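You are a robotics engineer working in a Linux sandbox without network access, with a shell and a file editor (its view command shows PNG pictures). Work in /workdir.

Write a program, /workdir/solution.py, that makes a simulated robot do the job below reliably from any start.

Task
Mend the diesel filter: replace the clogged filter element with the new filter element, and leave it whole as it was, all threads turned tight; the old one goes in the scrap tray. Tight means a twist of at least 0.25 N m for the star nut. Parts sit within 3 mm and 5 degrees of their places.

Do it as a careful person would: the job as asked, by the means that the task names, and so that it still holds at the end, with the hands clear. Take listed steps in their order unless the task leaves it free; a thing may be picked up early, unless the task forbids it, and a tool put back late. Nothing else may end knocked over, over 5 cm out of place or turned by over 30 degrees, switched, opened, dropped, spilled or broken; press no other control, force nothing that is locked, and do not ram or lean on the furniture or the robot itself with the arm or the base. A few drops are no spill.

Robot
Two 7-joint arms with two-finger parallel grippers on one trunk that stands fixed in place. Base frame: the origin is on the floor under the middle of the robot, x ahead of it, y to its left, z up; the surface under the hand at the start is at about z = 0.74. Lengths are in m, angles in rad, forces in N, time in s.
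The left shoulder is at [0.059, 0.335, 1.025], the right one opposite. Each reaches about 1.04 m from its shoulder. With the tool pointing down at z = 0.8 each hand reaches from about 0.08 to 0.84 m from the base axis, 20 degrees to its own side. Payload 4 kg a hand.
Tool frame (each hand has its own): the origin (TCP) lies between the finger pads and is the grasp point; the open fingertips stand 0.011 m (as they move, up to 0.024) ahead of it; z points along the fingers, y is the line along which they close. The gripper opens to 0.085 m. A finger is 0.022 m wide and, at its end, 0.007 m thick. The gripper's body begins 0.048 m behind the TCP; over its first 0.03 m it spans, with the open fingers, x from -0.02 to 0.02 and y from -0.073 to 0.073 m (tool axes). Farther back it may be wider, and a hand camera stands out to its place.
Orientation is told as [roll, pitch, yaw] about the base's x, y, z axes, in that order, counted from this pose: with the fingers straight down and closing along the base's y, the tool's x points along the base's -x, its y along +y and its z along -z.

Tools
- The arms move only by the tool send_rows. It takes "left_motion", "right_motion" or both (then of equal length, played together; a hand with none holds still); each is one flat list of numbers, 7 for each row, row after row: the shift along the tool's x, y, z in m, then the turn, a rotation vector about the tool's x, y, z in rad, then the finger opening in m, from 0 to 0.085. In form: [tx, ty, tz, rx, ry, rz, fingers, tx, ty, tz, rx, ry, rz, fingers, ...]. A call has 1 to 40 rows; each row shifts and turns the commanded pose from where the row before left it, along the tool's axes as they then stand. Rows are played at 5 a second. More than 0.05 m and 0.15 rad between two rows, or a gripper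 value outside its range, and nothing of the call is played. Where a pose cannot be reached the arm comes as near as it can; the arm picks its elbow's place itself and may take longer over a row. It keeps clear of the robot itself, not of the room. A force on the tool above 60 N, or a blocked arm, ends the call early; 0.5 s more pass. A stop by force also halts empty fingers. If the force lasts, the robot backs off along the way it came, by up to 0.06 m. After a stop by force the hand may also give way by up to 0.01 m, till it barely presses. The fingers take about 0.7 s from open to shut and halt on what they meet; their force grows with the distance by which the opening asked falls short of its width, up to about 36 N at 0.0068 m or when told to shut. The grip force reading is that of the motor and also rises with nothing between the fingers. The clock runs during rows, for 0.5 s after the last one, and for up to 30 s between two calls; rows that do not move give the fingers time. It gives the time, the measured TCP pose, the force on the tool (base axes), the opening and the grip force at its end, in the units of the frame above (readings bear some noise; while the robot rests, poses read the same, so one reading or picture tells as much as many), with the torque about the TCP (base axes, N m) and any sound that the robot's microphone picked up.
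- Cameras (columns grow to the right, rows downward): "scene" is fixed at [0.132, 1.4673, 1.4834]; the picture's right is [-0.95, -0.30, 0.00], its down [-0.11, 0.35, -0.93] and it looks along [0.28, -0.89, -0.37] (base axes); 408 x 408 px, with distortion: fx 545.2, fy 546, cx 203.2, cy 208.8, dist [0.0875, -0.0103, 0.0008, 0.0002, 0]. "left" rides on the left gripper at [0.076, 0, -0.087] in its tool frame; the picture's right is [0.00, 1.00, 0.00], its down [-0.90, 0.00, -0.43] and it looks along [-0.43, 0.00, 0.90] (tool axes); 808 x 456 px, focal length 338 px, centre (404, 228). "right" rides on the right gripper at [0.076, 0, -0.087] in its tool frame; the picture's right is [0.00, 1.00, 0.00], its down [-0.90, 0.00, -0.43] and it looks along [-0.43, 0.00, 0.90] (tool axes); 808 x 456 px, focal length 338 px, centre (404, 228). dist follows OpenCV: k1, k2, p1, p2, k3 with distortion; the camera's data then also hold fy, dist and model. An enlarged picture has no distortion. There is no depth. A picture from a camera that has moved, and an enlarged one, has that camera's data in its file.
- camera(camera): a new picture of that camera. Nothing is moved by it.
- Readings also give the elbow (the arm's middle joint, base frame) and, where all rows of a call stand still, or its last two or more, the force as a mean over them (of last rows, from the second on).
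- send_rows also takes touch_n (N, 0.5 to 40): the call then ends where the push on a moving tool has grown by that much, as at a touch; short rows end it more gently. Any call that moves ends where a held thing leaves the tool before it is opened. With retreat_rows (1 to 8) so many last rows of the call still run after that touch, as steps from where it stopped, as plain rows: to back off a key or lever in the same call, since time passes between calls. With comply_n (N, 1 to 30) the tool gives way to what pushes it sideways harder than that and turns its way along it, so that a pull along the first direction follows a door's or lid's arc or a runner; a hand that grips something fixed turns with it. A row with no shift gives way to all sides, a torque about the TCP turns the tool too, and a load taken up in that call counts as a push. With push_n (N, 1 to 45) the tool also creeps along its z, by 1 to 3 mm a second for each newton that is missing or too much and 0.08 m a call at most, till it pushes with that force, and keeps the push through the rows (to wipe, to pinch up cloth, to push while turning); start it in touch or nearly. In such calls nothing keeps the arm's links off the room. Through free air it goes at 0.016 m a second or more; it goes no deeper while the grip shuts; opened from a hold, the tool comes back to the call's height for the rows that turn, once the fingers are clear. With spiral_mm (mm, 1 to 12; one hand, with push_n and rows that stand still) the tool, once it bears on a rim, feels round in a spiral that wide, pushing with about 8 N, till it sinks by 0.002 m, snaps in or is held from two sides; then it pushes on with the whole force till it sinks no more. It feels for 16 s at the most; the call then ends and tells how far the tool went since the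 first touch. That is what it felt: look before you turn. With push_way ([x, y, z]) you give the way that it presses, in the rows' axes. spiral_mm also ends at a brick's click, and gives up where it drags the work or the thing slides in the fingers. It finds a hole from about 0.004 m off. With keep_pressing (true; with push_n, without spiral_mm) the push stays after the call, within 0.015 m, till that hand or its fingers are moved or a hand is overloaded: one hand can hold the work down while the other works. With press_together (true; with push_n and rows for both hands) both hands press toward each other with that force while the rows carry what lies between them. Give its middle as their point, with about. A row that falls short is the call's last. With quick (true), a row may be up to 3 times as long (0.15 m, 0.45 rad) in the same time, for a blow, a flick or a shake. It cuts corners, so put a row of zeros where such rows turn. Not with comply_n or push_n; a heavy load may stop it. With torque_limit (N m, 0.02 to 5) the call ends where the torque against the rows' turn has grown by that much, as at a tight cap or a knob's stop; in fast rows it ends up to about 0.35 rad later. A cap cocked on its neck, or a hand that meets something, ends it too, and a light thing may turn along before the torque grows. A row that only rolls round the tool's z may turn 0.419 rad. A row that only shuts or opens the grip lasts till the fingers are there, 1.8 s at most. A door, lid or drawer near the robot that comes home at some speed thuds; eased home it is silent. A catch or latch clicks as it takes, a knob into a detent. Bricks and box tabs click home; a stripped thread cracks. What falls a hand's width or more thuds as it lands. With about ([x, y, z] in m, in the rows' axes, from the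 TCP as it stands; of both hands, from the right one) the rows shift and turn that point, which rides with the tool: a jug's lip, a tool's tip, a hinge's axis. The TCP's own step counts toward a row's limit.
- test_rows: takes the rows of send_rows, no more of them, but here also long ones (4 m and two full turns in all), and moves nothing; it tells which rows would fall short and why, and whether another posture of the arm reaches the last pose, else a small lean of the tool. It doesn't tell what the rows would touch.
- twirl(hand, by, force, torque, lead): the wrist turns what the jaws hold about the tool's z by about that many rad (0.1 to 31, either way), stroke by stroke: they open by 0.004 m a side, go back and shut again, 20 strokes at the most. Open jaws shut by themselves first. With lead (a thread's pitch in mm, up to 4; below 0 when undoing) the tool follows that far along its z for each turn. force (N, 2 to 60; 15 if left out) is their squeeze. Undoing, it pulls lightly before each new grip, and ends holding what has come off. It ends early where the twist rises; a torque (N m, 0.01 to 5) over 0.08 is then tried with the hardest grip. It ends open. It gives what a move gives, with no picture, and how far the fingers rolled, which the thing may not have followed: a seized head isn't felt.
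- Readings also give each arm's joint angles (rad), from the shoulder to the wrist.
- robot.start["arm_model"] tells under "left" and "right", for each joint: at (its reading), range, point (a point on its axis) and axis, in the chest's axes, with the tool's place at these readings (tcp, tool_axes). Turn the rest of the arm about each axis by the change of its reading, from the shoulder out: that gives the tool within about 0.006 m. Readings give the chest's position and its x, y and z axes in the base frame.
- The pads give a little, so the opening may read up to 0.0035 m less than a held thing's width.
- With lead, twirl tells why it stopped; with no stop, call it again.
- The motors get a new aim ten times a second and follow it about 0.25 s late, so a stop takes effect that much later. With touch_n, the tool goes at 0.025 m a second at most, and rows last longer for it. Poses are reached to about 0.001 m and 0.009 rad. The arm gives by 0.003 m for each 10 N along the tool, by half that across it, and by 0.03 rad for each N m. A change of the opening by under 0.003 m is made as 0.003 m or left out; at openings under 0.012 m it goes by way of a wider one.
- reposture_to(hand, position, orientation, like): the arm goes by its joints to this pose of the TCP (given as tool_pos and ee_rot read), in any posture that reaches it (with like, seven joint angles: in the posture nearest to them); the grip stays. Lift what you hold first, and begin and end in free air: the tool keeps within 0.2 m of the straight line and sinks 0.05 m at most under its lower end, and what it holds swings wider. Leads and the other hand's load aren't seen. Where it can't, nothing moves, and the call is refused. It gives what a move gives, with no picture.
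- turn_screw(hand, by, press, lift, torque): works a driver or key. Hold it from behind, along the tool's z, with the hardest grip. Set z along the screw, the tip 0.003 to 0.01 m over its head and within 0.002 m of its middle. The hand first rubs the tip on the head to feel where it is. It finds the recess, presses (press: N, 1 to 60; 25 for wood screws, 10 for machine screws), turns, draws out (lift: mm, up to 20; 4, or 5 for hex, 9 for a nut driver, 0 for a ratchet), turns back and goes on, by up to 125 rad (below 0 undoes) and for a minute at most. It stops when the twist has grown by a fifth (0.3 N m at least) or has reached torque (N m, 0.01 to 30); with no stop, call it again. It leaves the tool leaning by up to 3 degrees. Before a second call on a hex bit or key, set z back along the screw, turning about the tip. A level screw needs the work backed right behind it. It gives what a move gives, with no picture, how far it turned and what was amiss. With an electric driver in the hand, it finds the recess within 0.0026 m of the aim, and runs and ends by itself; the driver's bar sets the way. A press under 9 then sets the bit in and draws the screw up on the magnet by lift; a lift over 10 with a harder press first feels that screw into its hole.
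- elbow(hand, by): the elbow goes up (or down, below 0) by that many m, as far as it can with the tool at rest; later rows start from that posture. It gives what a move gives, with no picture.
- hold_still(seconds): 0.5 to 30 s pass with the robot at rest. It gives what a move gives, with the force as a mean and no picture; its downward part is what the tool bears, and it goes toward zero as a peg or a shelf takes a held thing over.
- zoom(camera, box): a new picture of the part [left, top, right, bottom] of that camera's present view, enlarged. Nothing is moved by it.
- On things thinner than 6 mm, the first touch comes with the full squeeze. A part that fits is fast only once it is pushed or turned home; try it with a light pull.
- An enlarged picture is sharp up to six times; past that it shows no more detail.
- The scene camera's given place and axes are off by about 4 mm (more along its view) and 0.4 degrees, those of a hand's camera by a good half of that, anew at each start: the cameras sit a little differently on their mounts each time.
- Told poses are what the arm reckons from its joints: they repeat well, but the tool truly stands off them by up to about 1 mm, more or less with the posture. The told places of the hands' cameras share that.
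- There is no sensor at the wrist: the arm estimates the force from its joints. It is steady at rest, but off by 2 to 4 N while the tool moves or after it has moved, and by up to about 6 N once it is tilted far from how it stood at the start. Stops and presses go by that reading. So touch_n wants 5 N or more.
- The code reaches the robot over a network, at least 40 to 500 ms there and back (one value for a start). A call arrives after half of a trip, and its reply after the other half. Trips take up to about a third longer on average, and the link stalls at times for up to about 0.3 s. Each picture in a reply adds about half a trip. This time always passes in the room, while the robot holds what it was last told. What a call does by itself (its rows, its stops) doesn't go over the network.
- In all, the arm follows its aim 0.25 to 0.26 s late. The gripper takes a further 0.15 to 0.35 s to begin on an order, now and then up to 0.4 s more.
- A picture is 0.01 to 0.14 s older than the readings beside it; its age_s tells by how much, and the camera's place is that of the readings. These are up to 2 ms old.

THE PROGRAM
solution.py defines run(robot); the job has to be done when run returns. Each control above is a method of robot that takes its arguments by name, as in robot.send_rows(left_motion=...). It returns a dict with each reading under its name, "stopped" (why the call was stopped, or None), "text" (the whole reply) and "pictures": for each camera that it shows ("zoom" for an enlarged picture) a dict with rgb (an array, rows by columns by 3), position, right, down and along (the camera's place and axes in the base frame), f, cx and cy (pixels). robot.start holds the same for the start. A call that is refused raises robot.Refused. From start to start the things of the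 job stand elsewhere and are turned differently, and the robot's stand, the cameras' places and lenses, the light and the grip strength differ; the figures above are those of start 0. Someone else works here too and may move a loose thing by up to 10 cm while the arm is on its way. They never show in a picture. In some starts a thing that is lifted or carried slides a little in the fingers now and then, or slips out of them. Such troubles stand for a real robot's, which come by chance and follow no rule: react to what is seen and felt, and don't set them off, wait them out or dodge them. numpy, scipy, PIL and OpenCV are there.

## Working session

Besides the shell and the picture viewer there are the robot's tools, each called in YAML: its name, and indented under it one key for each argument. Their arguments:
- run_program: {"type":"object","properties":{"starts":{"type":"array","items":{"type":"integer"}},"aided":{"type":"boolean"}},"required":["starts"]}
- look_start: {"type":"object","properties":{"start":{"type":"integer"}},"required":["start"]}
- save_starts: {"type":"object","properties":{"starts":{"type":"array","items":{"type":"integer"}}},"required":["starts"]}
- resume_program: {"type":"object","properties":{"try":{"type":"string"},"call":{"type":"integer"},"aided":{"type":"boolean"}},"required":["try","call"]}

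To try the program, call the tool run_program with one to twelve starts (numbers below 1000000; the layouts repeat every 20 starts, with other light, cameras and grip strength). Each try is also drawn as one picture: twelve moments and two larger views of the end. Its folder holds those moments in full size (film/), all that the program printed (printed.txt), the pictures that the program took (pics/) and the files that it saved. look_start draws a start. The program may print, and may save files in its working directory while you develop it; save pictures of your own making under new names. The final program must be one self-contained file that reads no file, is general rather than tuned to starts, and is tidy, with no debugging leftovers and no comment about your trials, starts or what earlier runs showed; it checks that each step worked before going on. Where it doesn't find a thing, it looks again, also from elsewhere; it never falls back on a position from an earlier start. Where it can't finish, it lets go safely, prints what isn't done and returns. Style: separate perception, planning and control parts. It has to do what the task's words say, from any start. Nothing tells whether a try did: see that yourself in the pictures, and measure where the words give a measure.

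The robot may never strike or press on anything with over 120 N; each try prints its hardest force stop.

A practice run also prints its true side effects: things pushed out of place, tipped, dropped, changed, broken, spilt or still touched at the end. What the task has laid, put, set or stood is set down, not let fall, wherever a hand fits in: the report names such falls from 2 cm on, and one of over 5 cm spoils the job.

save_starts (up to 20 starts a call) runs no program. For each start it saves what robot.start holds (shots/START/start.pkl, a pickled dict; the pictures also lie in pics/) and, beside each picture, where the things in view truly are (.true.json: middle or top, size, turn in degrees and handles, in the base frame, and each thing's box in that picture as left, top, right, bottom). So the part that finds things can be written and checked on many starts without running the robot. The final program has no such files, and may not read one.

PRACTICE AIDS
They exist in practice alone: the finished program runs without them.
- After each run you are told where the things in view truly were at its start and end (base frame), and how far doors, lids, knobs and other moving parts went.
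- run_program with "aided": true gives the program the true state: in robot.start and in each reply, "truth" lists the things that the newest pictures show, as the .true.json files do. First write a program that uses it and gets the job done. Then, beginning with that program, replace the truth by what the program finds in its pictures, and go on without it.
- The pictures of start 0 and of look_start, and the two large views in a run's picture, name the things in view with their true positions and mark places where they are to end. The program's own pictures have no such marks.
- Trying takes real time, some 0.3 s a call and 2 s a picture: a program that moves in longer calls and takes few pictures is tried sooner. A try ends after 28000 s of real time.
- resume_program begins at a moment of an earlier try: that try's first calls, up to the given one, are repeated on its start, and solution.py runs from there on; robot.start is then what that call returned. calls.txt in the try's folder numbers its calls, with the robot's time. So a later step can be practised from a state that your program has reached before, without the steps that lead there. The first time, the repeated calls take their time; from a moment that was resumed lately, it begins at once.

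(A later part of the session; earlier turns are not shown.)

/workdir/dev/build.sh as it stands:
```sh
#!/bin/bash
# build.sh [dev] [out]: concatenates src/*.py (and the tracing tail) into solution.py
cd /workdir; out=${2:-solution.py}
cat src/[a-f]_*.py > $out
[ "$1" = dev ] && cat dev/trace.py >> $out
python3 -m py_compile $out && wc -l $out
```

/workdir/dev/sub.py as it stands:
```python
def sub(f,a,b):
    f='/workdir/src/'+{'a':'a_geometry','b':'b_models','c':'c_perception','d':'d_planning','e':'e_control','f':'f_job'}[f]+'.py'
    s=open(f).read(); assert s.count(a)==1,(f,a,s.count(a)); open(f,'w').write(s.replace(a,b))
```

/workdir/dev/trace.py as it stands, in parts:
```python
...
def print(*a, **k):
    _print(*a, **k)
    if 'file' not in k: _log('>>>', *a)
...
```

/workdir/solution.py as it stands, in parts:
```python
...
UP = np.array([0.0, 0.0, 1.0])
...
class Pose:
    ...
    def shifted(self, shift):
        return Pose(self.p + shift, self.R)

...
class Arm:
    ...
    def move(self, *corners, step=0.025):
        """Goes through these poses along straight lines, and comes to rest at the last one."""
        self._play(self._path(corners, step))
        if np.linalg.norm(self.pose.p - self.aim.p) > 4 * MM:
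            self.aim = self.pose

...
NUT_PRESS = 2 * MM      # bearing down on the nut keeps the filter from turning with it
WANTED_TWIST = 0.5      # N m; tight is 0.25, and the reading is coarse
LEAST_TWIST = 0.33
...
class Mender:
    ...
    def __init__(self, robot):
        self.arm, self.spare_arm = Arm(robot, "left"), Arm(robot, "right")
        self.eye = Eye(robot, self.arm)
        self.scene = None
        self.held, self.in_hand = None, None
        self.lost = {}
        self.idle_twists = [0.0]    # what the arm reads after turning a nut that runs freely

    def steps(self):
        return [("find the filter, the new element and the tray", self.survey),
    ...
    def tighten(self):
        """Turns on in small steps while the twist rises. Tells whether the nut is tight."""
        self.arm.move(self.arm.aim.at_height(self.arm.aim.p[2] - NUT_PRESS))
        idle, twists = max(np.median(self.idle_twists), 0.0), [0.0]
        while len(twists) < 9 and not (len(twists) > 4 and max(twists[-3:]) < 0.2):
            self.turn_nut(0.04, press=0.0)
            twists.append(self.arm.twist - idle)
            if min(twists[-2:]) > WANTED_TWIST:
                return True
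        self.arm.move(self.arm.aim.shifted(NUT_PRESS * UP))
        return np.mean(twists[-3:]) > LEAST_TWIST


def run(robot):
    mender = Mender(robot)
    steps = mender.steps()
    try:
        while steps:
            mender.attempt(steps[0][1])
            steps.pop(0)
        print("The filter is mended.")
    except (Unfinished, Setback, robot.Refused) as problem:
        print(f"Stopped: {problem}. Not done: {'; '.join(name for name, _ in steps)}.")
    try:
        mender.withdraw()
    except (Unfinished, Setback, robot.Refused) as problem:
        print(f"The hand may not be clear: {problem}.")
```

run_program:
  starts: [5012,5013,5014,5015,5016,5017,5018,5019,5020,5021,5022,5023]

```text
start 5012: the program ran to its end; ended at 592 s after 254 calls; force stops 0; side effects: none; picture: runs/038_start5012/film.png
truly, at the start (base frame, m): new filter element middle [0.64, 0.31, 0.792], turned 180.0 degrees; filter dome middle [0.635, 0.02, 0.863], turned -90.0 degrees; star nut middle [0.635, 0.02, 0.918], turned -90.0 degrees; filter scrap top [0.635, -0.245, 0.756], turned -90.0 degrees; diesel filter bowl middle [0.635, 0.02, 0.834], turned -90.0 degrees
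truly, at the end (base frame, m): filter dome middle [0.635, 0.019, 0.863], turned -86.0 degrees; star nut middle [0.636, 0.02, 0.918], turned 33.0 degrees; clogged filter element middle [0.639, -0.237, 0.796], turned -106.0 degrees; filter scrap top [0.635, -0.245, 0.756], turned -90.0 degrees; diesel filter bowl middle [0.636, 0.02, 0.834], turned -92.0 degrees; scrap tray middle [0.635, -0.245, 0.767], turned -90.0 degrees; filter job board middle [0.705, 0.02, 0.746], turned -90.0 degrees
The filter is mended.

start 5013: the program ran to its end; ended at 554 s after 267 calls; force stops 0; side effects: none; picture: runs/038_start5013/film.png
truly, at the start (base frame, m): new filter element middle [0.501, 0.063, 0.792], turned -48.0 degrees; filter dome middle [0.535, -0.08, 0.863], turned -90.0 degrees; star nut middle [0.535, -0.08, 0.918], turned -90.0 degrees; filter scrap top [0.535, -0.345, 0.756], turned -90.0 degrees; diesel filter bowl middle [0.535, -0.08, 0.834], turned -90.0 degrees; scrap tray middle [0.535, -0.345, 0.767], turned -90.0 degrees; filter job board middle [0.605, -0.08, 0.746], turned -90.0 degrees
truly, at the end (base frame, m): filter dome middle [0.534, -0.08, 0.863], turned -98.0 degrees; star nut middle [0.534, -0.079, 0.918], turned 132.0 degrees; clogged filter element middle [0.54, -0.335, 0.796], turned -103.0 degrees; filter scrap top [0.535, -0.345, 0.756], turned -90.0 degrees; diesel filter bowl middle [0.534, -0.079, 0.834], turned -90.0 degrees; scrap tray middle [0.535, -0.345, 0.767], turned -90.0 degrees; filter job board middle [0.605, -0.08, 0.746], turned -90.0 degrees
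Trying again: the star nut isn't between the fingers.
The filter is mended.

start 5014: the program ran to its end; ended at 559 s after 247 calls; force stops 0; side effects: none; picture: runs/038_start5014/film.png
truly, at the start (base frame, m): new filter element middle [0.588, 0.256, 0.792], turned 107.0 degrees; filter dome middle [0.585, -0.03, 0.863], turned -90.0 degrees; star nut middle [0.585, -0.031, 0.918], turned -90.0 degrees; filter scrap top [0.585, -0.295, 0.756], turned -90.0 degrees
truly, at the end (base frame, m): filter dome middle [0.584, -0.03, 0.863], turned -93.0 degrees; star nut middle [0.584, -0.03, 0.918], turned 40.0 degrees; clogged filter element middle [0.589, -0.284, 0.796], turned -105.0 degrees; filter scrap top [0.585, -0.295, 0.756], turned -90.0 degrees; diesel filter bowl middle [0.584, -0.03, 0.834], turned -91.0 degrees; scrap tray middle [0.585, -0.295, 0.767], turned -90.0 degrees; filter job board middle [0.655, -0.03, 0.746], turned -90.0 degrees
The filter is mended.

start 5015: the program ran to its end; ended at 568 s after 265 calls; force stops 0; side effects: none; picture: runs/038_start5015/film.png
truly, at the start (base frame, m): new filter element middle [0.45, 0.202, 0.792], turned -20.0 degrees; filter dome middle [0.535, 0.02, 0.863], turned -90.0 degrees; star nut middle [0.535, 0.02, 0.918], turned -90.0 degrees; filter scrap top [0.535, -0.245, 0.756], turned -90.0 degrees; scrap tray middle [0.535, -0.245, 0.767], turned -90.0 degrees; diesel filter bowl middle [0.535, 0.02, 0.834], turned -90.0 degrees
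truly, at the end (base frame, m): filter dome middle [0.536, 0.021, 0.863], turned -90.0 degrees; star nut middle [0.536, 0.021, 0.918], turned 33.0 degrees; clogged filter element middle [0.528, -0.236, 0.796], turned -107.0 degrees; filter scrap top [0.535, -0.245, 0.756], turned -90.0 degrees; scrap tray middle [0.535, -0.245, 0.767], turned -90.0 degrees; diesel filter bowl middle [0.535, 0.021, 0.834], turned -90.0 degrees; filter job board middle [0.605, 0.02, 0.746], turned -90.0 degrees
Trying again: the new element isn't between the fingers.
The filter is mended.

start 5016: the program ran to its end; ended at 520 s after 249 calls; force stops 0; side effects: none; picture: runs/038_start5016/film.png
truly, at the start (base frame, m): new filter element middle [0.543, 0.237, 0.792], turned 156.0 degrees; filter dome middle [0.585, 0.02, 0.863], turned -90.0 degrees; star nut middle [0.585, 0.019, 0.918], turned -90.0 degrees; filter scrap top [0.585, -0.245, 0.756], turned -90.0 degrees; scrap tray middle [0.585, -0.245, 0.767], turned -90.0 degrees; diesel filter bowl middle [0.585, 0.02, 0.834], turned -90.0 degrees
truly, at the end (base frame, m): filter dome middle [0.587, 0.019, 0.863], turned -88.0 degrees; star nut middle [0.587, 0.02, 0.918], turned 35.0 degrees; clogged filter element middle [0.59, -0.237, 0.796], turned -106.0 degrees; filter scrap top [0.586, -0.245, 0.756], turned -90.0 degrees; diesel filter bowl middle [0.586, 0.019, 0.834], turned -90.0 degrees; scrap tray middle [0.586, -0.245, 0.767], turned -90.0 degrees; filter job board middle [0.656, 0.02, 0.746], turned -90.0 degrees
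The filter is mended.

start 5017: the program ran to its end; ended at 582 s after 268 calls; force stops 0; side effects: none; picture: runs/038_start5017/film.png
truly, at the start (base frame, m): new filter element middle [0.473, 0.338, 0.792], turned -75.0 degrees; filter dome middle [0.535, 0.07, 0.863], turned -90.0 degrees; star nut middle [0.535, 0.07, 0.918], turned -90.0 degrees; filter scrap top [0.535, -0.195, 0.756], turned -90.0 degrees; diesel filter bowl middle [0.535, 0.07, 0.834], turned -90.0 degrees
truly, at the end (base frame, m): filter dome middle [0.535, 0.07, 0.863], turned -88.0 degrees; star nut middle [0.536, 0.07, 0.918], turned 7.0 degrees; clogged filter element middle [0.543, -0.179, 0.796], turned -101.0 degrees; filter scrap top [0.535, -0.202, 0.756], turned -90.0 degrees; scrap tray middle [0.535, -0.202, 0.767], turned -90.0 degrees; diesel filter bowl middle [0.535, 0.07, 0.834], turned -90.0 degrees; filter job board middle [0.605, 0.07, 0.746], turned -90.0 degrees
Trying again: the star nut isn't between the fingers.
The filter is mended.

start 5018: the program ran to its end; ended at 624 s after 258 calls; force stops 0; side effects: none; picture: runs/038_start5018/film.png
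truly, at the start (base frame, m): new filter element middle [0.589, 0.23, 0.792], turned 152.0 degrees; filter dome middle [0.585, 0.07, 0.863], turned -90.0 degrees; star nut middle [0.585, 0.07, 0.918], turned -90.0 degrees; filter scrap top [0.585, -0.195, 0.756], turned -90.0 degrees; scrap tray middle [0.585, -0.195, 0.767], turned -90.0 degrees
truly, at the end (base frame, m): filter dome middle [0.586, 0.072, 0.863], turned -90.0 degrees; star nut middle [0.586, 0.072, 0.918], turned 43.0 degrees; clogged filter element middle [0.566, -0.184, 0.796], turned -85.0 degrees; filter scrap top [0.592, -0.194, 0.756], turned -91.0 degrees; scrap tray middle [0.592, -0.194, 0.767], turned -91.0 degrees; diesel filter bowl middle [0.585, 0.071, 0.834], turned -90.0 degrees; filter job board middle [0.655, 0.071, 0.746], turned -90.0 degrees
The filter is mended.

start 5019: the program ran to its end; ended at 538 s after 254 calls; force stops 0; side effects: none; picture: runs/038_start5019/film.png
truly, at the start (base frame, m): new filter element middle [0.472, 0.217, 0.792], turned 71.0 degrees; filter dome middle [0.535, 0.02, 0.863], turned -90.0 degrees; star nut middle [0.535, 0.019, 0.918], turned -90.0 degrees; filter scrap top [0.535, -0.245, 0.756], turned -90.0 degrees; diesel filter bowl middle [0.535, 0.02, 0.834], turned -90.0 degrees; scrap tray middle [0.535, -0.245, 0.767], turned -90.0 degrees; filter job board middle [0.605, 0.02, 0.746], turned -90.0 degrees
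truly, at the end (base frame, m): filter dome middle [0.534, 0.02, 0.863], turned -85.0 degrees; star nut middle [0.535, 0.02, 0.918], turned 32.0 degrees; clogged filter element middle [0.526, -0.236, 0.796], turned -107.0 degrees; filter scrap top [0.535, -0.245, 0.756], turned -90.0 degrees; scrap tray middle [0.535, -0.245, 0.767], turned -90.0 degrees; diesel filter bowl middle [0.534, 0.02, 0.834], turned -90.0 degrees; filter job board middle [0.605, 0.02, 0.746], turned -90.0 degrees
The filter is mended.

start 5020: the program ran to its end; ended at 552 s after 265 calls; force stops 0; side effects: none; picture: runs/038_start5020/film.png
truly, at the start (base frame, m): new filter element middle [0.512, 0.211, 0.792], turned 2.0 degrees; filter dome middle [0.585, 0.07, 0.863], turned -90.0 degrees; star nut middle [0.585, 0.07, 0.918], turned -90.0 degrees; filter scrap top [0.585, -0.195, 0.756], turned -90.0 degrees; scrap tray middle [0.585, -0.195, 0.767], turned -90.0 degrees
truly, at the end (base frame, m): filter dome middle [0.584, 0.07, 0.863], turned -92.0 degrees; star nut middle [0.585, 0.07, 0.918], turned 42.0 degrees; clogged filter element middle [0.589, -0.187, 0.796], turned -109.0 degrees; filter scrap top [0.585, -0.195, 0.756], turned -90.0 degrees; scrap tray middle [0.585, -0.195, 0.767], turned -90.0 degrees; diesel filter bowl middle [0.585, 0.069, 0.834], turned -90.0 degrees; filter job board middle [0.655, 0.07, 0.746], turned -90.0 degrees
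Trying again: the new element isn't between the fingers.
The filter is mended.

start 5021: the program ran to its end; ended at 629 s after 296 calls; force stops 0; side effects: none; picture: runs/038_start5021/film.png
truly, at the start (base frame, m): new filter element middle [0.476, 0.278, 0.792], turned -151.0 degrees; filter dome middle [0.535, 0.02, 0.863], turned -90.0 degrees; star nut middle [0.535, 0.02, 0.918], turned -90.0 degrees; filter scrap top [0.535, -0.245, 0.756], turned -90.0 degrees
truly, at the end (base frame, m): filter dome middle [0.535, 0.02, 0.863], turned -90.0 degrees; star nut middle [0.536, 0.02, 0.918], turned -2.0 degrees; clogged filter element middle [0.54, -0.236, 0.796], turned -100.0 degrees; filter scrap top [0.535, -0.245, 0.756], turned -90.0 degrees; scrap tray middle [0.535, -0.245, 0.767], turned -90.0 degrees; diesel filter bowl middle [0.535, 0.02, 0.834], turned -90.0 degrees; filter job board middle [0.605, 0.02, 0.746], turned -90.0 degrees
Trying again: the new element isn't between the fingers.
Trying again: a part slipped out of the fingers.
The filter is mended.

start 5022: the program ran to its end; ended at 606 s after 253 calls; force stops 0; side effects: none; picture: runs/038_start5022/film.png
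truly, at the start (base frame, m): new filter element middle [0.466, 0.283, 0.792], turned -145.0 degrees; filter dome middle [0.535, 0.02, 0.863], turned -90.0 degrees; star nut middle [0.535, 0.02, 0.918], turned -90.0 degrees; filter scrap top [0.535, -0.245, 0.756], turned -90.0 degrees
truly, at the end (base frame, m): filter dome middle [0.535, 0.019, 0.863], turned -90.0 degrees; star nut middle [0.536, 0.02, 0.918], turned 0.0 degrees; clogged filter element middle [0.529, -0.236, 0.796], turned -107.0 degrees; filter scrap top [0.535, -0.245, 0.756], turned -90.0 degrees; scrap tray middle [0.535, -0.245, 0.767], turned -90.0 degrees; diesel filter bowl middle [0.535, 0.02, 0.834], turned -90.0 degrees; filter job board middle [0.605, 0.02, 0.746], turned -90.0 degrees
The filter is mended.

start 5023: the program ran to its end; ended at 551 s after 249 calls; force stops 0; side effects: none; picture: runs/038_start5023/film.png
truly, at the start (base frame, m): new filter element middle [0.45, 0.252, 0.792], turned -79.0 degrees; filter dome middle [0.535, 0.02, 0.863], turned -90.0 degrees; star nut middle [0.535, 0.02, 0.918], turned -90.0 degrees; filter scrap top [0.535, -0.245, 0.756], turned -90.0 degrees; scrap tray middle [0.535, -0.245, 0.767], turned -90.0 degrees; diesel filter bowl middle [0.535, 0.02, 0.834], turned -90.0 degrees
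truly, at the end (base frame, m): filter dome middle [0.536, 0.019, 0.863], turned -90.0 degrees; star nut middle [0.536, 0.02, 0.918], turned 39.0 degrees; clogged filter element middle [0.54, -0.237, 0.796], turned -106.0 degrees; filter scrap top [0.536, -0.245, 0.756], turned -90.0 degrees; scrap tray middle [0.536, -0.245, 0.767], turned -90.0 degrees; diesel filter bowl middle [0.536, 0.02, 0.834], turned -90.0 degrees; filter job board middle [0.605, 0.02, 0.746], turned -90.0 degrees
The filter is mended.
```

```bash
cd /workdir; cp solution.py dev/final_038.py; ls runs/038_start5021 runs/038_start5021/film; ls runs/038_start5021/pics | wc -l; for s in 5013 5015 5017 5020 5021; do echo == $s; cat runs/038_start$s/printed.txt; done; head -5 runs/038_start5021/calls.txt | cut -c1-200
```

```text
runs/038_start5021:
calls.txt
film
film.png
pics
printed.txt
solution.py

runs/038_start5021/film:
00_0s.png
01_30s.png
02_57s.png
03_94s.png
04_123s.png
05_154s.png
06_193s.png
07_243s.png
08_312s.png
09_406s.png
10_507s.png
11_629s.png
164
== 5013
Trying again: the star nut isn't between the fingers.
The filter is mended.
== 5015
Trying again: the new element isn't between the fingers.
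The filter is mended.
== 5017
Trying again: the star nut isn't between the fingers.
The filter is mended.
== 5020
Trying again: the new element isn't between the fingers.
The filter is mended.
== 5021
Trying again: the new element isn't between the fingers.
Trying again: a part slipped out of the fingers.
The filter is mended.
1 4.5 s send_rows
2 12.2 s send_rows
3 12.4 s zoom
4 17.2 s send_rows
5 17.5 s zoom
```

View /workdir/runs/038_start5021/film.png

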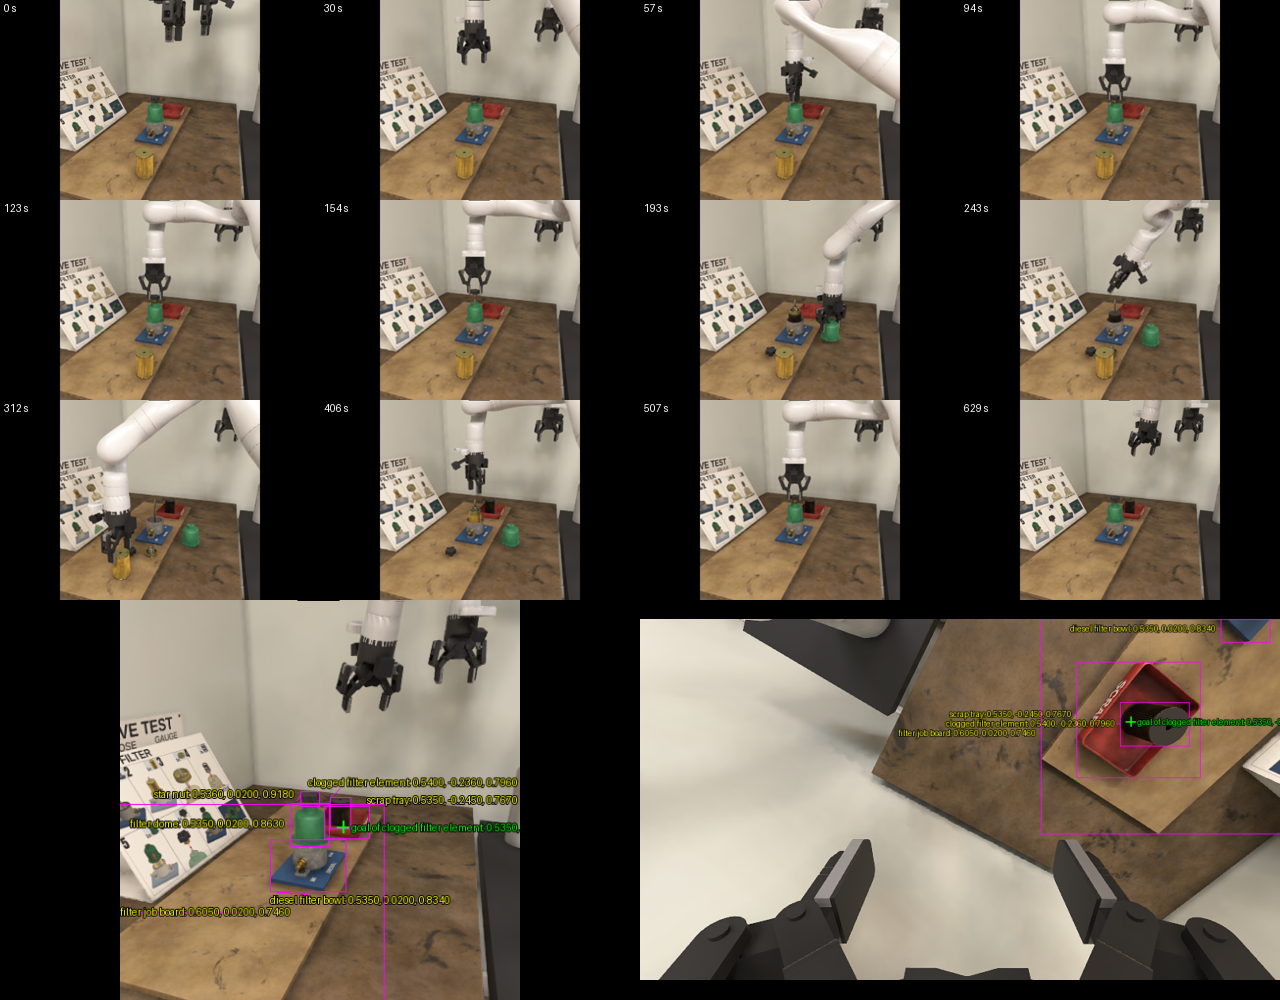

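```bash
cd /workdir; ls runs/038_start5021/pics | head -8; ls runs/038_start5021/pics | grep -c png; python3 - <<'E'
from PIL import Image, ImageDraw
import glob
ims=[]
for s in range(5012,5024):
    f=sorted(glob.glob(f'runs/038_start{s}/film/*.png'))[-1]
    im=Image.open(f).convert('RGB'); 
    w,h=im.size
    im=im.crop((int(w*.15),int(h*.35),int(w*.85),int(h*.95))).resize((400,343),Image.LANCZOS)
    ImageDraw.Draw(im).text((4,4),str(s),fill=(255,0,0))
    ims.append(im)
print(w,h)
M=Image.new('RGB',(1600,343*3))
for i,im in enumerate(ims): M.paste(im,(400*(i%4),343*(i//4)))
M.save('pics/ends038.jpg',quality=88)
E
for s in 5013 5017; do echo == $s; cat runs/038_start$s/calls.txt | cut -c1-60 | awk '{printf "%s:%s:%s ", $1,$2,substr($4,1,4)} END{print ""}' ; done
```

```text
000_left.json
000_left.png
000_right.json
000_right.png
000_scene.json
000_scene.png
004_zoom.json
004_zoom.png
82
640 400
== 5013
1:2.7:send 2:9.6:repo 3:13.4:send 4:20.8:send 5:20.9:zoom 6:25.3:send 7:25.4:zoom 8:29.7:send 9:29.8:zoom 10:37.5:send 11:37.6:came 12:43.6:send 13:45.0:send 14:45.1:zoom 15:47.1:send 16:49.3:send 17:49.4:zoom 18:50.9:send 19:52.6:send 20:58.3:send 21:59.5:send 22:64.6:send 23:64.7:zoom 24:67.0:send 25:72.4:send 26:73.8:send 27:78.9:send 28:79.0:zoom 29:81.5:send 30:87.0:send 31:88.2:send 32:93.3:send 33:93.4:zoom 34:95.4:send 35:100.8:send 36:102.0:send 37:107.2:send 38:107.2:zoom 39:109.7:send 40:115.2:send 41:116.4:send 42:121.4:send 43:121.5:zoom 44:123.9:send 45:129.4:send 46:130.6:send 47:135.7:send 48:135.8:zoom 49:138.2:send 50:143.6:send 51:145.0:send 52:146.0:send 53:147.8:send 54:152.9:send 55:153.0:zoom 56:155.4:send 57:160.9:send 58:162.5:send 59:163.7:send 60:166.3:send 61:166.4:zoom 62:168.7:send 63:170.9:send 64:172.3:send 65:173.7:send 66:173.8:zoom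 67:180.5:send 68:180.7:came 69:183.3:send 70:184.5:send 71:184.5:zoom 72:186.2:send 73:188.4:send 74:188.5:zoom 75:189.7:send 76:191.6:send 77:197.0:send 78:199.6:send 79:199.7:zoom 80:201.1:send 81:203.4:send 82:204.6:send 83:206.0:send 84:206.1:zoom 85:209.5:send 86:209.6:came 87:212.5:send 88:213.7:send 89:213.8:zoom 90:215.4:send 91:217.6:send 92:217.7:zoom 93:218.9:send 94:220.6:send 95:224.0:send 96:226.8:send 97:226.9:zoom 98:228.1:send 99:230.4:send 100:231.6:send 101:233.1:send 102:233.2:zoom 103:238.0:send 104:238.1:zoom 105:244.2:send 106:245.4:send 107:245.4:zoom 108:247.3:send 109:249.5:send 110:249.6:zoom 111:250.8:send 112:252.7:send 113:260.1:send 114:262.9:send 115:263.0:zoom 116:263.7:zoom 117:265.1:send 118:268.8:send 119:270.0:send 120:271.4:send 121:271.5:zoom 122:278.3:send 123:278.4:zoom 124:280.8:send 125:280.9:zoom 126:282.9:send 127:285.1:send 128:285.2:zoom 129:286.4:send 130:288.3:send 131:289.7:send 132:292.3:send 133:292.4:zoom 134:293.7:send 135:296.1:send 136:296.2:came 137:304.9:send 138:306.1:send 139:307.9:send 140:308.0:zoom 141:309.2:send 142:309.3:zoom 143:312.7:send 144:313.7:send 145:313.8:zoom 146:315.8:send 147:320.8:send 148:320.9:zoom 149:322.1:send 150:324.0:send 151:325.4:send 152:328.5:send 153:328.6:zoom 154:329.9:send 155:332.2:send 156:332.3:came 157:336.8:send 158:338.0:send 159:339.8:send 160:339.9:zoom 161:341.1:send 162:341.2:zoom 163:341.4:zoom 164:342.6:send 165:342.7:zoom 166:345.2:send 167:346.4:send 168:346.4:zoom 169:348.4:send 170:352.2:send 171:352.3:zoom 172:353.5:send 173:355.2:send 174:356.6:send 175:359.4:send 176:359.5:zoom 177:360.9:send 178:366.1:send 179:366.2:came 180:367.7:send 181:368.7:send 182:369.9:send 183:371.6:send 184:371.7:zoom 185:376.6:send 186:376.6:zoom 187:379.6:send 188:380.8:send 189:380.9:zoom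 190:383.1:send 191:387.7:send 192:387.8:zoom 193:389.1:send 194:390.7:hold 195:393.1:send 196:395.5:send 197:395.6:zoom 198:398.6:send 199:399.8:send 200:399.9:zoom 201:400.0:came 202:402.4:zoom 203:409.4:send 204:409.5:zoom 205:411.8:send 206:416.4:send 207:416.5:zoom 208:417.9:send 209:419.3:send 210:420.7:send 211:424.8:send 212:424.9:zoom 213:426.9:send 214:428.7:send 215:428.8:came 216:434.4:send 217:435.9:send 218:436.9:send 219:438.2:send 220:443.4:send 221:443.5:zoom 222:445.8:send 223:451.2:send 224:452.4:send 225:457.4:send 226:457.4:zoom 227:459.9:send 228:465.3:send 229:466.5:send 230:471.4:send 231:471.5:zoom 232:473.9:send 233:479.3:send 234:480.7:send 235:485.6:send 236:485.7:zoom 237:488.1:send 238:493.5:send 239:495.3:send 240:500.3:send 241:500.4:zoom 242:502.8:send 243:508.9:send 244:510.1:send 245:515.0:send 246:515.1:zoom 247:517.5:send 248:526.1:send 249:527.3:send 250:532.7:send 251:532.8:zoom 252:535.3:send 253:540.6:send 254:541.5:send 255:542.4:send 256:543.1:send 257:543.9:send 258:544.8:send 259:545.5:send 260:546.9:send 261:548.5:send 262:548.6:zoom 263:551.2:send 264:551.3:zoom 265:551.7:zoom 266:553.2:send 267:554.2:send 
== 5017
1:2.7:send 2:10.0:repo 3:14.1:send 4:17.8:send 5:18.1:zoom 6:22.8:send 7:23.0:zoom 8:27.8:send 9:28.0:zoom 10:35.4:send 11:35.6:came 12:40.7:send 13:42.0:send 14:42.2:zoom 15:44.4:send 16:46.7:send 17:46.9:zoom 18:48.6:send 19:50.6:send 20:56.0:send 21:57.5:send 22:62.6:send 23:62.8:zoom 24:65.4:send 25:70.6:send 26:72.1:send 27:76.9:send 28:77.1:zoom 29:79.7:send 30:84.8:send 31:86.1:send 32:91.0:send 33:91.2:zoom 34:93.8:send 35:99.1:send 36:100.6:send 37:105.5:send 38:105.6:zoom 39:108.2:send 40:113.4:send 41:114.7:send 42:119.6:send 43:119.8:zoom 44:122.4:send 45:127.5:send 46:129.0:send 47:133.9:send 48:134.2:zoom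 49:136.2:send 50:141.5:send 51:143.1:send 52:144.2:send 53:145.8:send 54:150.6:send 55:150.8:zoom 56:153.5:send 57:158.8:send 58:160.5:send 59:161.8:send 60:164.5:send 61:164.8:zoom 62:167.1:send 63:169.8:send 64:171.1:send 65:172.8:send 66:173.0:zoom 67:179.1:send 68:179.3:came 69:181.7:send 70:183.2:send 71:183.4:zoom 72:185.2:send 73:187.5:send 74:187.8:zoom 75:189.2:send 76:191.2:send 77:196.7:send 78:199.4:send 79:199.7:zoom 80:201.2:send 81:203.8:send 82:205.1:send 83:206.6:send 84:206.8:zoom 85:210.4:send 86:210.6:came 87:213.1:send 88:214.4:send 89:214.6:zoom 90:216.3:send 91:218.6:send 92:218.8:zoom 93:220.2:send 94:222.3:send 95:225.8:send 96:229.7:send 97:229.9:zoom 98:232.1:send 99:234.6:send 100:235.9:send 101:237.4:send 102:237.6:zoom 103:243.4:send 104:243.6:zoom 105:249.5:send 106:250.8:send 107:251.0:zoom 108:253.1:send 109:255.3:send 110:255.6:zoom 111:256.9:send 112:258.9:send 113:266.2:send 114:269.6:send 115:269.8:zoom 116:270.6:zoom 117:272.1:send 118:275.6:send 119:276.9:send 120:278.6:send 121:278.8:zoom 122:286.0:send 123:286.3:zoom 124:289.6:send 125:289.8:zoom 126:292.0:send 127:294.3:send 128:294.5:zoom 129:295.9:send 130:297.9:send 131:299.4:send 132:303.0:send 133:303.2:zoom 134:304.7:send 135:307.2:send 136:307.5:came 137:314.3:send 138:317.6:send 139:319.1:send 140:321.0:send 141:321.2:zoom 142:322.6:send 143:322.8:zoom 144:326.6:send 145:327.8:send 146:328.1:zoom 147:330.2:send 148:335.3:send 149:335.5:zoom 150:336.9:send 151:338.9:send 152:340.4:send 153:343.8:send 154:344.0:zoom 155:345.5:send 156:348.1:send 157:348.3:came 158:353.0:send 159:354.4:send 160:356.3:send 161:356.6:zoom 162:357.9:send 163:358.1:zoom 164:358.5:zoom 165:359.9:send 166:360.1:zoom 167:362.7:send 168:364.2:send 169:364.4:zoom 170:366.6:send 171:370.5:send 172:370.7:zoom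 173:372.1:send 174:374.1:send 175:375.6:send 176:378.6:send 177:378.8:zoom 178:380.4:send 179:385.7:send 180:385.9:came 181:387.4:send 182:388.6:send 183:390.0:send 184:391.9:send 185:392.1:zoom 186:397.1:send 187:397.3:zoom 188:400.6:send 189:401.9:send 190:402.1:zoom 191:404.5:send 192:409.2:send 193:409.5:zoom 194:411.1:send 195:412.9:hold 196:415.4:send 197:417.9:send 198:418.1:zoom 199:421.2:send 200:422.8:send 201:423.0:zoom 202:423.4:came 203:426.0:zoom 204:431.1:send 205:431.3:zoom 206:433.7:send 207:438.4:send 208:438.6:zoom 209:440.2:send 210:442.2:send 211:443.7:send 212:446.8:send 213:447.0:zoom 214:449.2:send 215:451.3:send 216:451.5:came 217:456.9:send 218:458.4:send 219:459.5:send 220:460.8:send 221:465.7:send 222:465.9:zoom 223:468.2:send 224:473.5:send 225:475.2:send 226:480.2:send 227:480.4:zoom 228:482.5:send 229:487.6:send 230:489.8:send 231:494.6:send 232:494.8:zoom 233:497.4:send 234:502.7:send 235:504.4:send 236:509.4:send 237:509.6:zoom 238:512.2:send 239:517.4:send 240:519.1:send 241:524.0:send 242:524.4:zoom 243:527.1:send 244:532.3:send 245:534.0:send 246:538.8:send 247:539.0:zoom 248:541.7:send 249:550.4:send 250:552.0:send 251:557.3:send 252:557.6:zoom 253:560.0:send 254:566.0:send 255:567.1:send 256:568.0:send 257:568.9:send 258:569.9:send 259:570.8:send 260:571.7:send 261:573.5:send 262:575.2:send 263:575.4:zoom 264:578.6:send 265:578.8:zoom 266:579.3:zoom 267:580.9:send 268:582.0:send 
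```

View /workdir/pics/ends038.jpg

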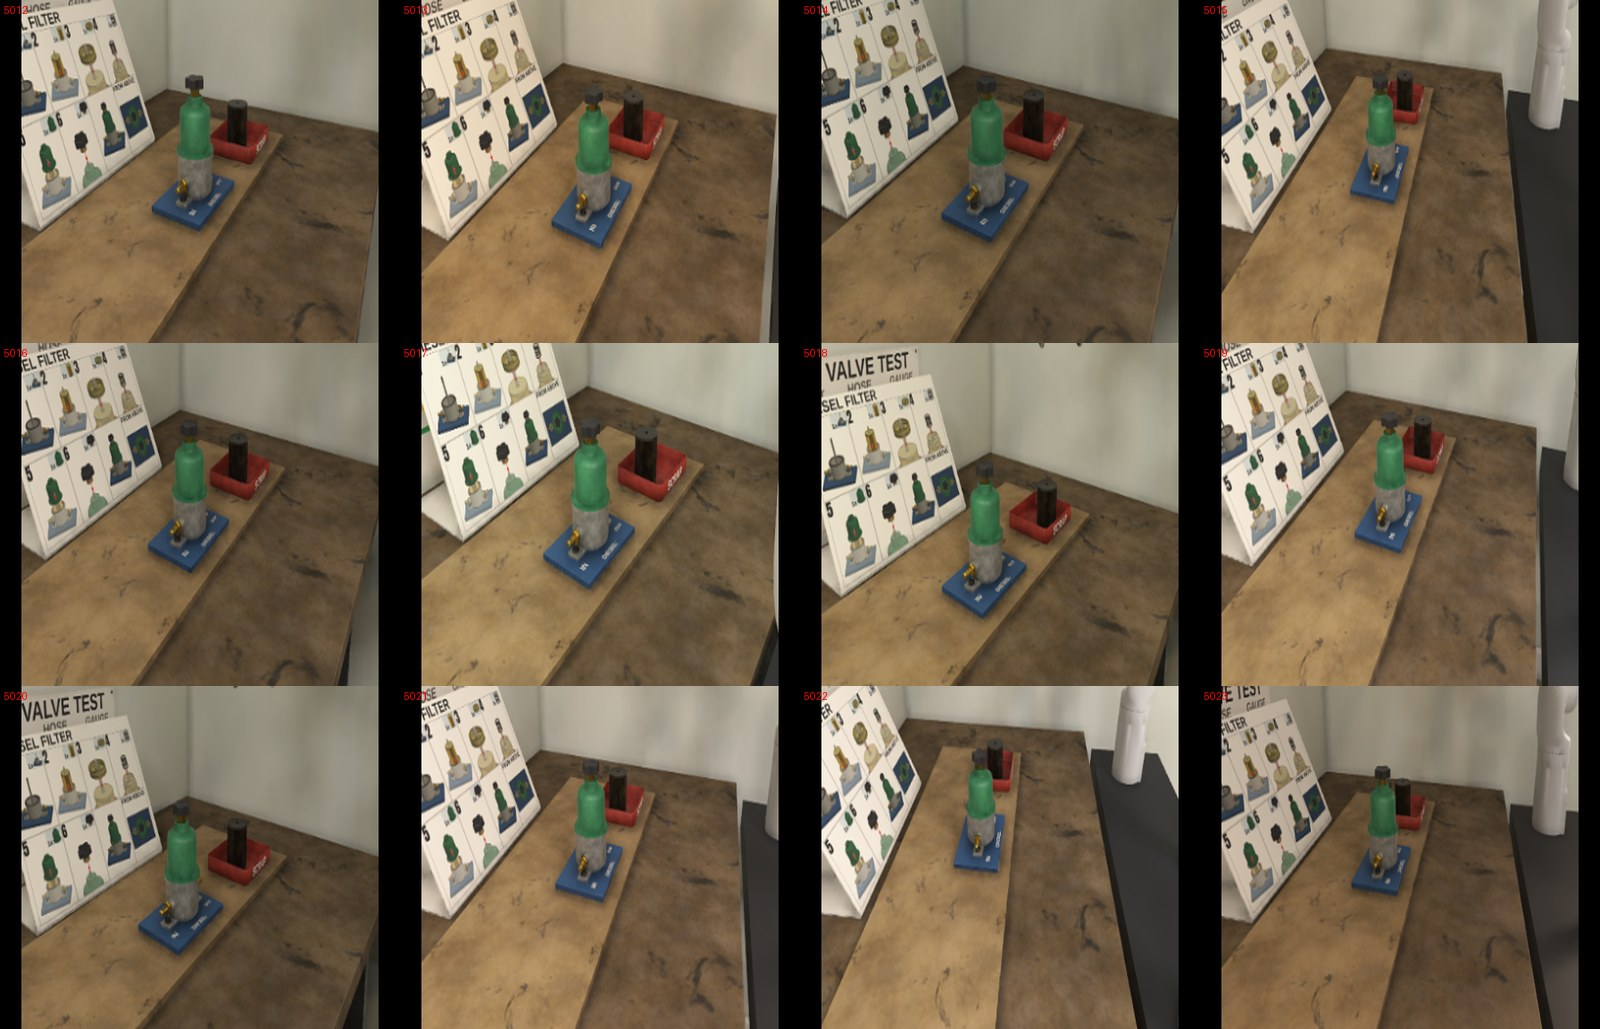

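```bash
cd /workdir; for s in 5015 5020 5021; do echo == $s; grep -n hold runs/038_start$s/calls.txt | cut -c1-40 | tr '\n' ' '; echo; done; ls runs/038_start5013/pics | grep png | tr '\n' ' '; echo;  ls runs/038_start5021/pics | grep png | tr '\n' ' '; grep -v "send_rows$\|zoom$\|camera$" runs/038_start5021/calls.txt
```

```text
== 5015
128:128 292.1 s hold_still 
== 5020
126:126 280.8 s hold_still 
== 5021
126:126 291.5 s hold_still 145:145 320.8 s hold_still 
000_left.png 000_right.png 000_scene.png 007_zoom.png 009_zoom.png 012_zoom.png 015_left.png 019_zoom.png 023_zoom.png 031_zoom.png 038_zoom.png 045_zoom.png 052_zoom.png 059_zoom.png 065_zoom.png 074_zoom.png 082_zoom.png 088_zoom.png 090_left.png 094_zoom.png 097_zoom.png 103_zoom.png 108_zoom.png 111_left.png 114_zoom.png 117_zoom.png 123_zoom.png 129_zoom.png 131_zoom.png 134_zoom.png 138_zoom.png 144_zoom.png 145_zoom.png 150_zoom.png 153_zoom.png 155_zoom.png 158_zoom.png 163_zoom.png 167_left.png 171_zoom.png 174_zoom.png 177_zoom.png 180_zoom.png 186_zoom.png 189_left.png 193_zoom.png 195_zoom.png 196_zoom.png 198_zoom.png 202_zoom.png 205_zoom.png 210_zoom.png 214_left.png 219_zoom.png 221_zoom.png 224_zoom.png 228_zoom.png 233_zoom.png 236_zoom.png 237_left.png 238_zoom.png 241_zoom.png 244_zoom.png 249_zoom.png 252_left.png 259_zoom.png 265_zoom.png 270_zoom.png 276_zoom.png 281_zoom.png 287_zoom.png 292_zoom.png 304_zoom.png 306_zoom.png 307_zoom.png 
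000_left.png 000_right.png 000_scene.png 004_zoom.png 007_zoom.png 009_zoom.png 013_left.png 017_zoom.png 021_zoom.png 029_zoom.png 036_zoom.png 043_zoom.png 050_zoom.png 057_zoom.png 063_zoom.png 070_zoom.png 078_zoom.png 084_zoom.png 087_left.png 090_zoom.png 093_zoom.png 100_zoom.png 105_zoom.png 108_left.png 111_zoom.png 114_zoom.png 120_zoom.png 126_zoom.png 128_zoom.png 132_zoom.png 135_zoom.png 141_zoom.png 142_zoom.png 147_zoom.png 150_zoom.png 152_zoom.png 155_zoom.png 161_zoom.png 164_zoom.png 165_left.png 166_zoom.png 168_zoom.png 171_zoom.png 180_zoom.png 182_left.png 183_zoom.png 185_zoom.png 187_zoom.png 190_zoom.png 193_zoom.png 199_zoom.png 202_left.png 207_zoom.png 209_zoom.png 212_zoom.png 216_zoom.png 221_zoom.png 224_left.png 229_zoom.png 231_zoom.png 232_zoom.png 234_zoom.png 237_zoom.png 240_zoom.png 246_zoom.png 249_left.png 254_zoom.png 256_zoom.png 260_zoom.png 263_zoom.png 268_zoom.png 271_left.png 278_zoom.png 283_zoom.png 289_zoom.png 294_zoom.png 300_zoom.png 306_zoom.png 319_zoom.png 336_zoom.png 338_zoom.png 339_zoom.png 126 291.5 s hold_still
145 320.8 s hold_still
```

```bash
cd /workdir; ls runs/038_start5015/pics | grep png | awk -F_ '$1>140 && $1<175' | tr '\n' ' '; echo; ls runs/038_start5020/pics | grep png | awk -F_ '$1>140 && $1<175'| tr '\n' ' '; echo; ls runs/038_start5017/pics | grep png | awk -F_ '$1>220 && $1<250'| tr '\n' ' '
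cat > /tmp/mont.py <<'E'
import sys,glob
from PIL import Image, ImageDraw
rows=[a.split(':') for a in sys.argv[1:]]
W,H=320,181
sel=[]
for s,a,b in rows:
    fs=[f for f in sorted(glob.glob(f'/workdir/runs/{s}/pics/*.png')) if int(a)<=int(f.split('/')[-1][:3])<=int(b)][:5]
    sel.append((s,fs))
M=Image.new('RGB',(W*5,H*len(sel)))
for r,(s,fs) in enumerate(sel):
    for c,f in enumerate(fs):
        im=Image.open(f).convert('RGB').resize((W,H),Image.LANCZOS)
        ImageDraw.Draw(im).text((3,3),s[-4:]+' '+f.split('/')[-1][:-4],fill=(255,0,0))
        M.paste(im,(W*c,H*r))
M.save('/workdir/pics/m.jpg',quality=88)
E
python3 /tmp/mont.py 038_start5013:224:237 038_start5017:222:245 038_start5015:152:175 038_start5020:150:175 038_start5021:152:166 038_start5021:168:186
```

```text
141_zoom.png 142_zoom.png 147_zoom.png 150_zoom.png 152_zoom.png 155_zoom.png 161_zoom.png 164_zoom.png 165_left.png 166_zoom.png 168_zoom.png 171_zoom.png 
141_zoom.png 146_zoom.png 149_zoom.png 151_zoom.png 154_zoom.png 160_zoom.png 163_zoom.png 164_left.png 165_zoom.png 167_zoom.png 170_zoom.png 
221_zoom.png 224_zoom.png 227_zoom.png 230_zoom.png 235_zoom.png 239_zoom.png 240_left.png 241_zoom.png 243_zoom.png 246_zoom.png 
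```

View /workdir/pics/m.jpg

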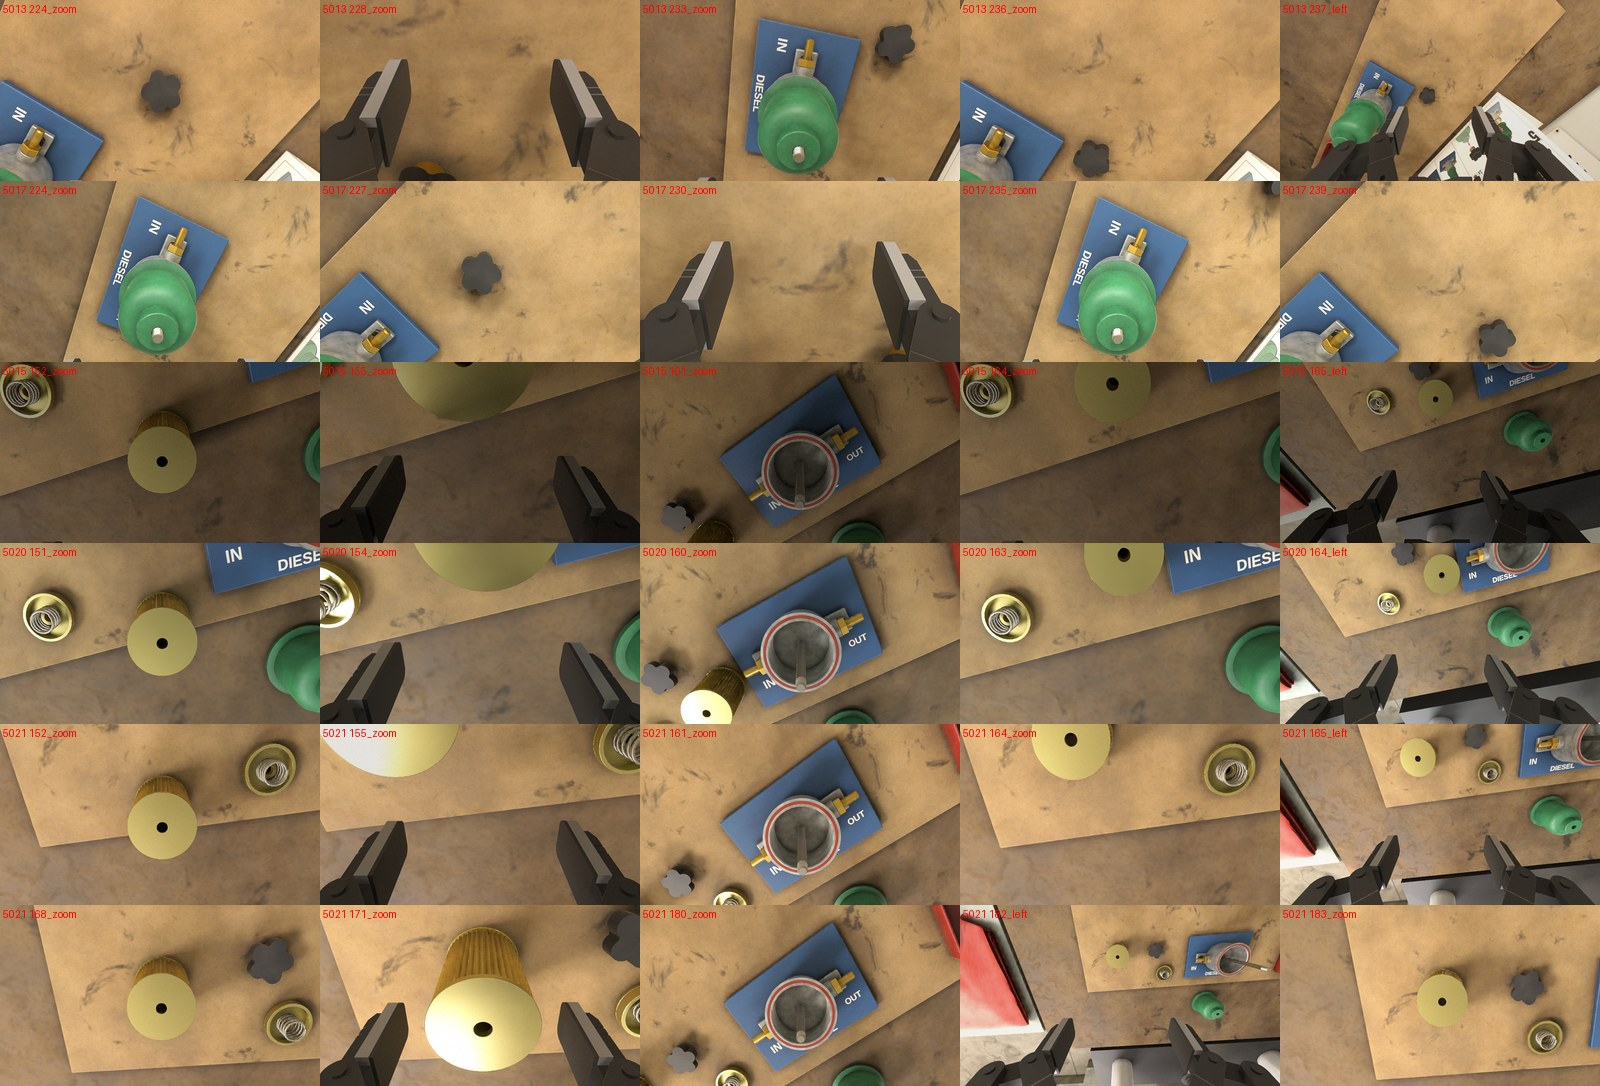

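```bash
cd /workdir/dev; cat > /tmp/ed.py <<'E'
from sub import sub
sub('f', """        self.idle_twists = [0.0]    # what the arm reads after turning a nut that runs freely
""", """        self.idle_twists = [0.0]    # what the arm reads after turning a nut that runs freely
        self.nut_twist = 0.0
""")
sub('f', """            if min(twists[-2:]) > WANTED_TWIST:
                return True
        self.arm.move(self.arm.aim.shifted(NUT_PRESS * UP))
        return np.mean(twists[-3:]) > LEAST_TWIST
""", """            self.nut_twist = min(twists[-2:])
            if self.nut_twist > WANTED_TWIST:
                return True
        self.arm.move(self.arm.aim.shifted(NUT_PRESS * UP))
        self.nut_twist = np.mean(twists[-3:])
        return self.nut_twist > LEAST_TWIST
""")
sub('f', """        print("The filter is mended.")
""", """        print(f"The filter is mended. The star nut took a twist of about {mender.nut_twist:.2f} N m.")
""")
E
PYTHONPATH=. python3 /tmp/ed.py; cd ..; cat dev/mockall.sh; dev/mockall.sh 2>&1 | tail -25 | cut -c1-170; dev/build.sh; diff solution.py dev/final_038.py; awk 'length>120' solution.py | wc -l
```

```text
#!/bin/bash
# mockall.sh [opts]: all 20 layouts; prints only what is not plain success
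cd /workdir; (python3 dev/mock.py "$@" 0 1 2 3 4 5 6 7 8 9 > /tmp/a.txt 2>&1 & python3 dev/mock.py "$@" 10 11 12 13 14 15 16 17 18 19 > /tmp/b.txt 2>&1; wait)
cat /tmp/a.txt /tmp/b.txt | tr '\n' ' ' | sed -E 's/(D=[0-9.]+\.\.[0-9.]+)/\1/g; s/ ([0-9]{1,2} (The|Trying|Stopped|Traceback))/\n\1/g' | sed 's/The filter is mended. *//; s/Trying again: /T:/g' | cut -c1-330; echo
0 The star nut took a twist of about 0.61 N m.    ok=True twist=0.55 sim=542 calls=[247, 66] cpu=10 D=0.459..0.715
1 The star nut took a twist of about 0.55 N m.    ok=True twist=0.66 sim=547 calls=[249, 66] cpu=9 D=0.438..0.714
2 The star nut took a twist of about 0.68 N m.    ok=True twist=0.61 sim=544 calls=[248, 66] cpu=9 D=0.428..0.713
3 The star nut took a twist of about 0.56 N m.    ok=True twist=0.50 sim=542 calls=[246, 66] cpu=9 D=0.418..0.714
4 The star nut took a twist of about 0.65 N m.    ok=True twist=0.72 sim=544 calls=[250, 66] cpu=10 D=0.467..0.723
5 The star nut took a twist of about 0.55 N m.    ok=True twist=0.50 sim=541 calls=[246, 66] cpu=9 D=0.420..0.713
6 The star nut took a twist of about 0.68 N m.    ok=True twist=0.61 sim=543 calls=[248, 66] cpu=9 D=0.446..0.713
7 The star nut took a twist of about 0.52 N m.    ok=True twist=0.50 sim=549 calls=[253, 67] cpu=9 D=0.432..0.715
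8 The star nut took a twist of about 0.56 N m.    ok=True twist=0.50 sim=543 calls=[246, 66] cpu=8 D=0.420..0.683
9 The star nut took a twist of about 0.62 N m.    ok=True twist=0.61 sim=543 calls=[250, 67] cpu=9 D=0.458..0.715
10 The star nut took a twist of about 0.51 N m.    ok=True twist=0.50 sim=547 calls=[251, 67] cpu=9 D=0.459..0.715
11 The star nut took a twist of about 0.62 N m.    ok=True twist=0.61 sim=548 calls=[248, 66] cpu=10 D=0.471..0.715
12 The star nut took a twist of about 0.57 N m.    ok=True twist=0.55 sim=550 calls=[254, 67] cpu=10 D=0.461..0.724
13 The star nut took a twist of about 0.56 N m.    ok=True twist=0.55 sim=541 calls=[249, 66] cpu=10 D=0.505..0.715
14 The star nut took a twist of about 0.51 N m.    ok=True twist=0.55 sim=543 calls=[247, 66] cpu=9 D=0.513..0.715
15 The star nut took a twist of about 0.62 N m.    ok=True twist=0.50 sim=541 calls=[246, 66] cpu=8 D=0.430..0.713
16 The star nut took a twist of about 0.61 N m.    ok=True twist=0.55 sim=542 calls=[247, 66] cpu=10 D=0.486..0.715
17 The star nut took a twist of about 0.56 N m.    ok=True twist=0.66 sim=546 calls=[247, 66] cpu=8 D=0.419..0.684
18 The star nut took a twist of about 0.56 N m.    ok=True twist=0.50 sim=546 calls=[251, 67] cpu=8 D=0.398..0.715
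19 The star nut took a twist of about 0.73 N m.    ok=True twist=0.72 sim=548 calls=[252, 66] cpu=8 D=0.445..0.713 

1974 solution.py
1347d1346
<         self.nut_twist = 0.0
1953,1954c1952
<             self.nut_twist = min(twists[-2:])
<             if self.nut_twist > WANTED_TWIST:
---
>             if min(twists[-2:]) > WANTED_TWIST:
1957,1958c1955
<         self.nut_twist = np.mean(twists[-3:])
<         return self.nut_twist > LEAST_TWIST
---
>         return np.mean(twists[-3:]) > LEAST_TWIST
1968c1965
<         print(f"The filter is mended. The star nut took a twist of about {mender.nut_twist:.2f} N m.")
---
>         print("The filter is mended.")
0
```

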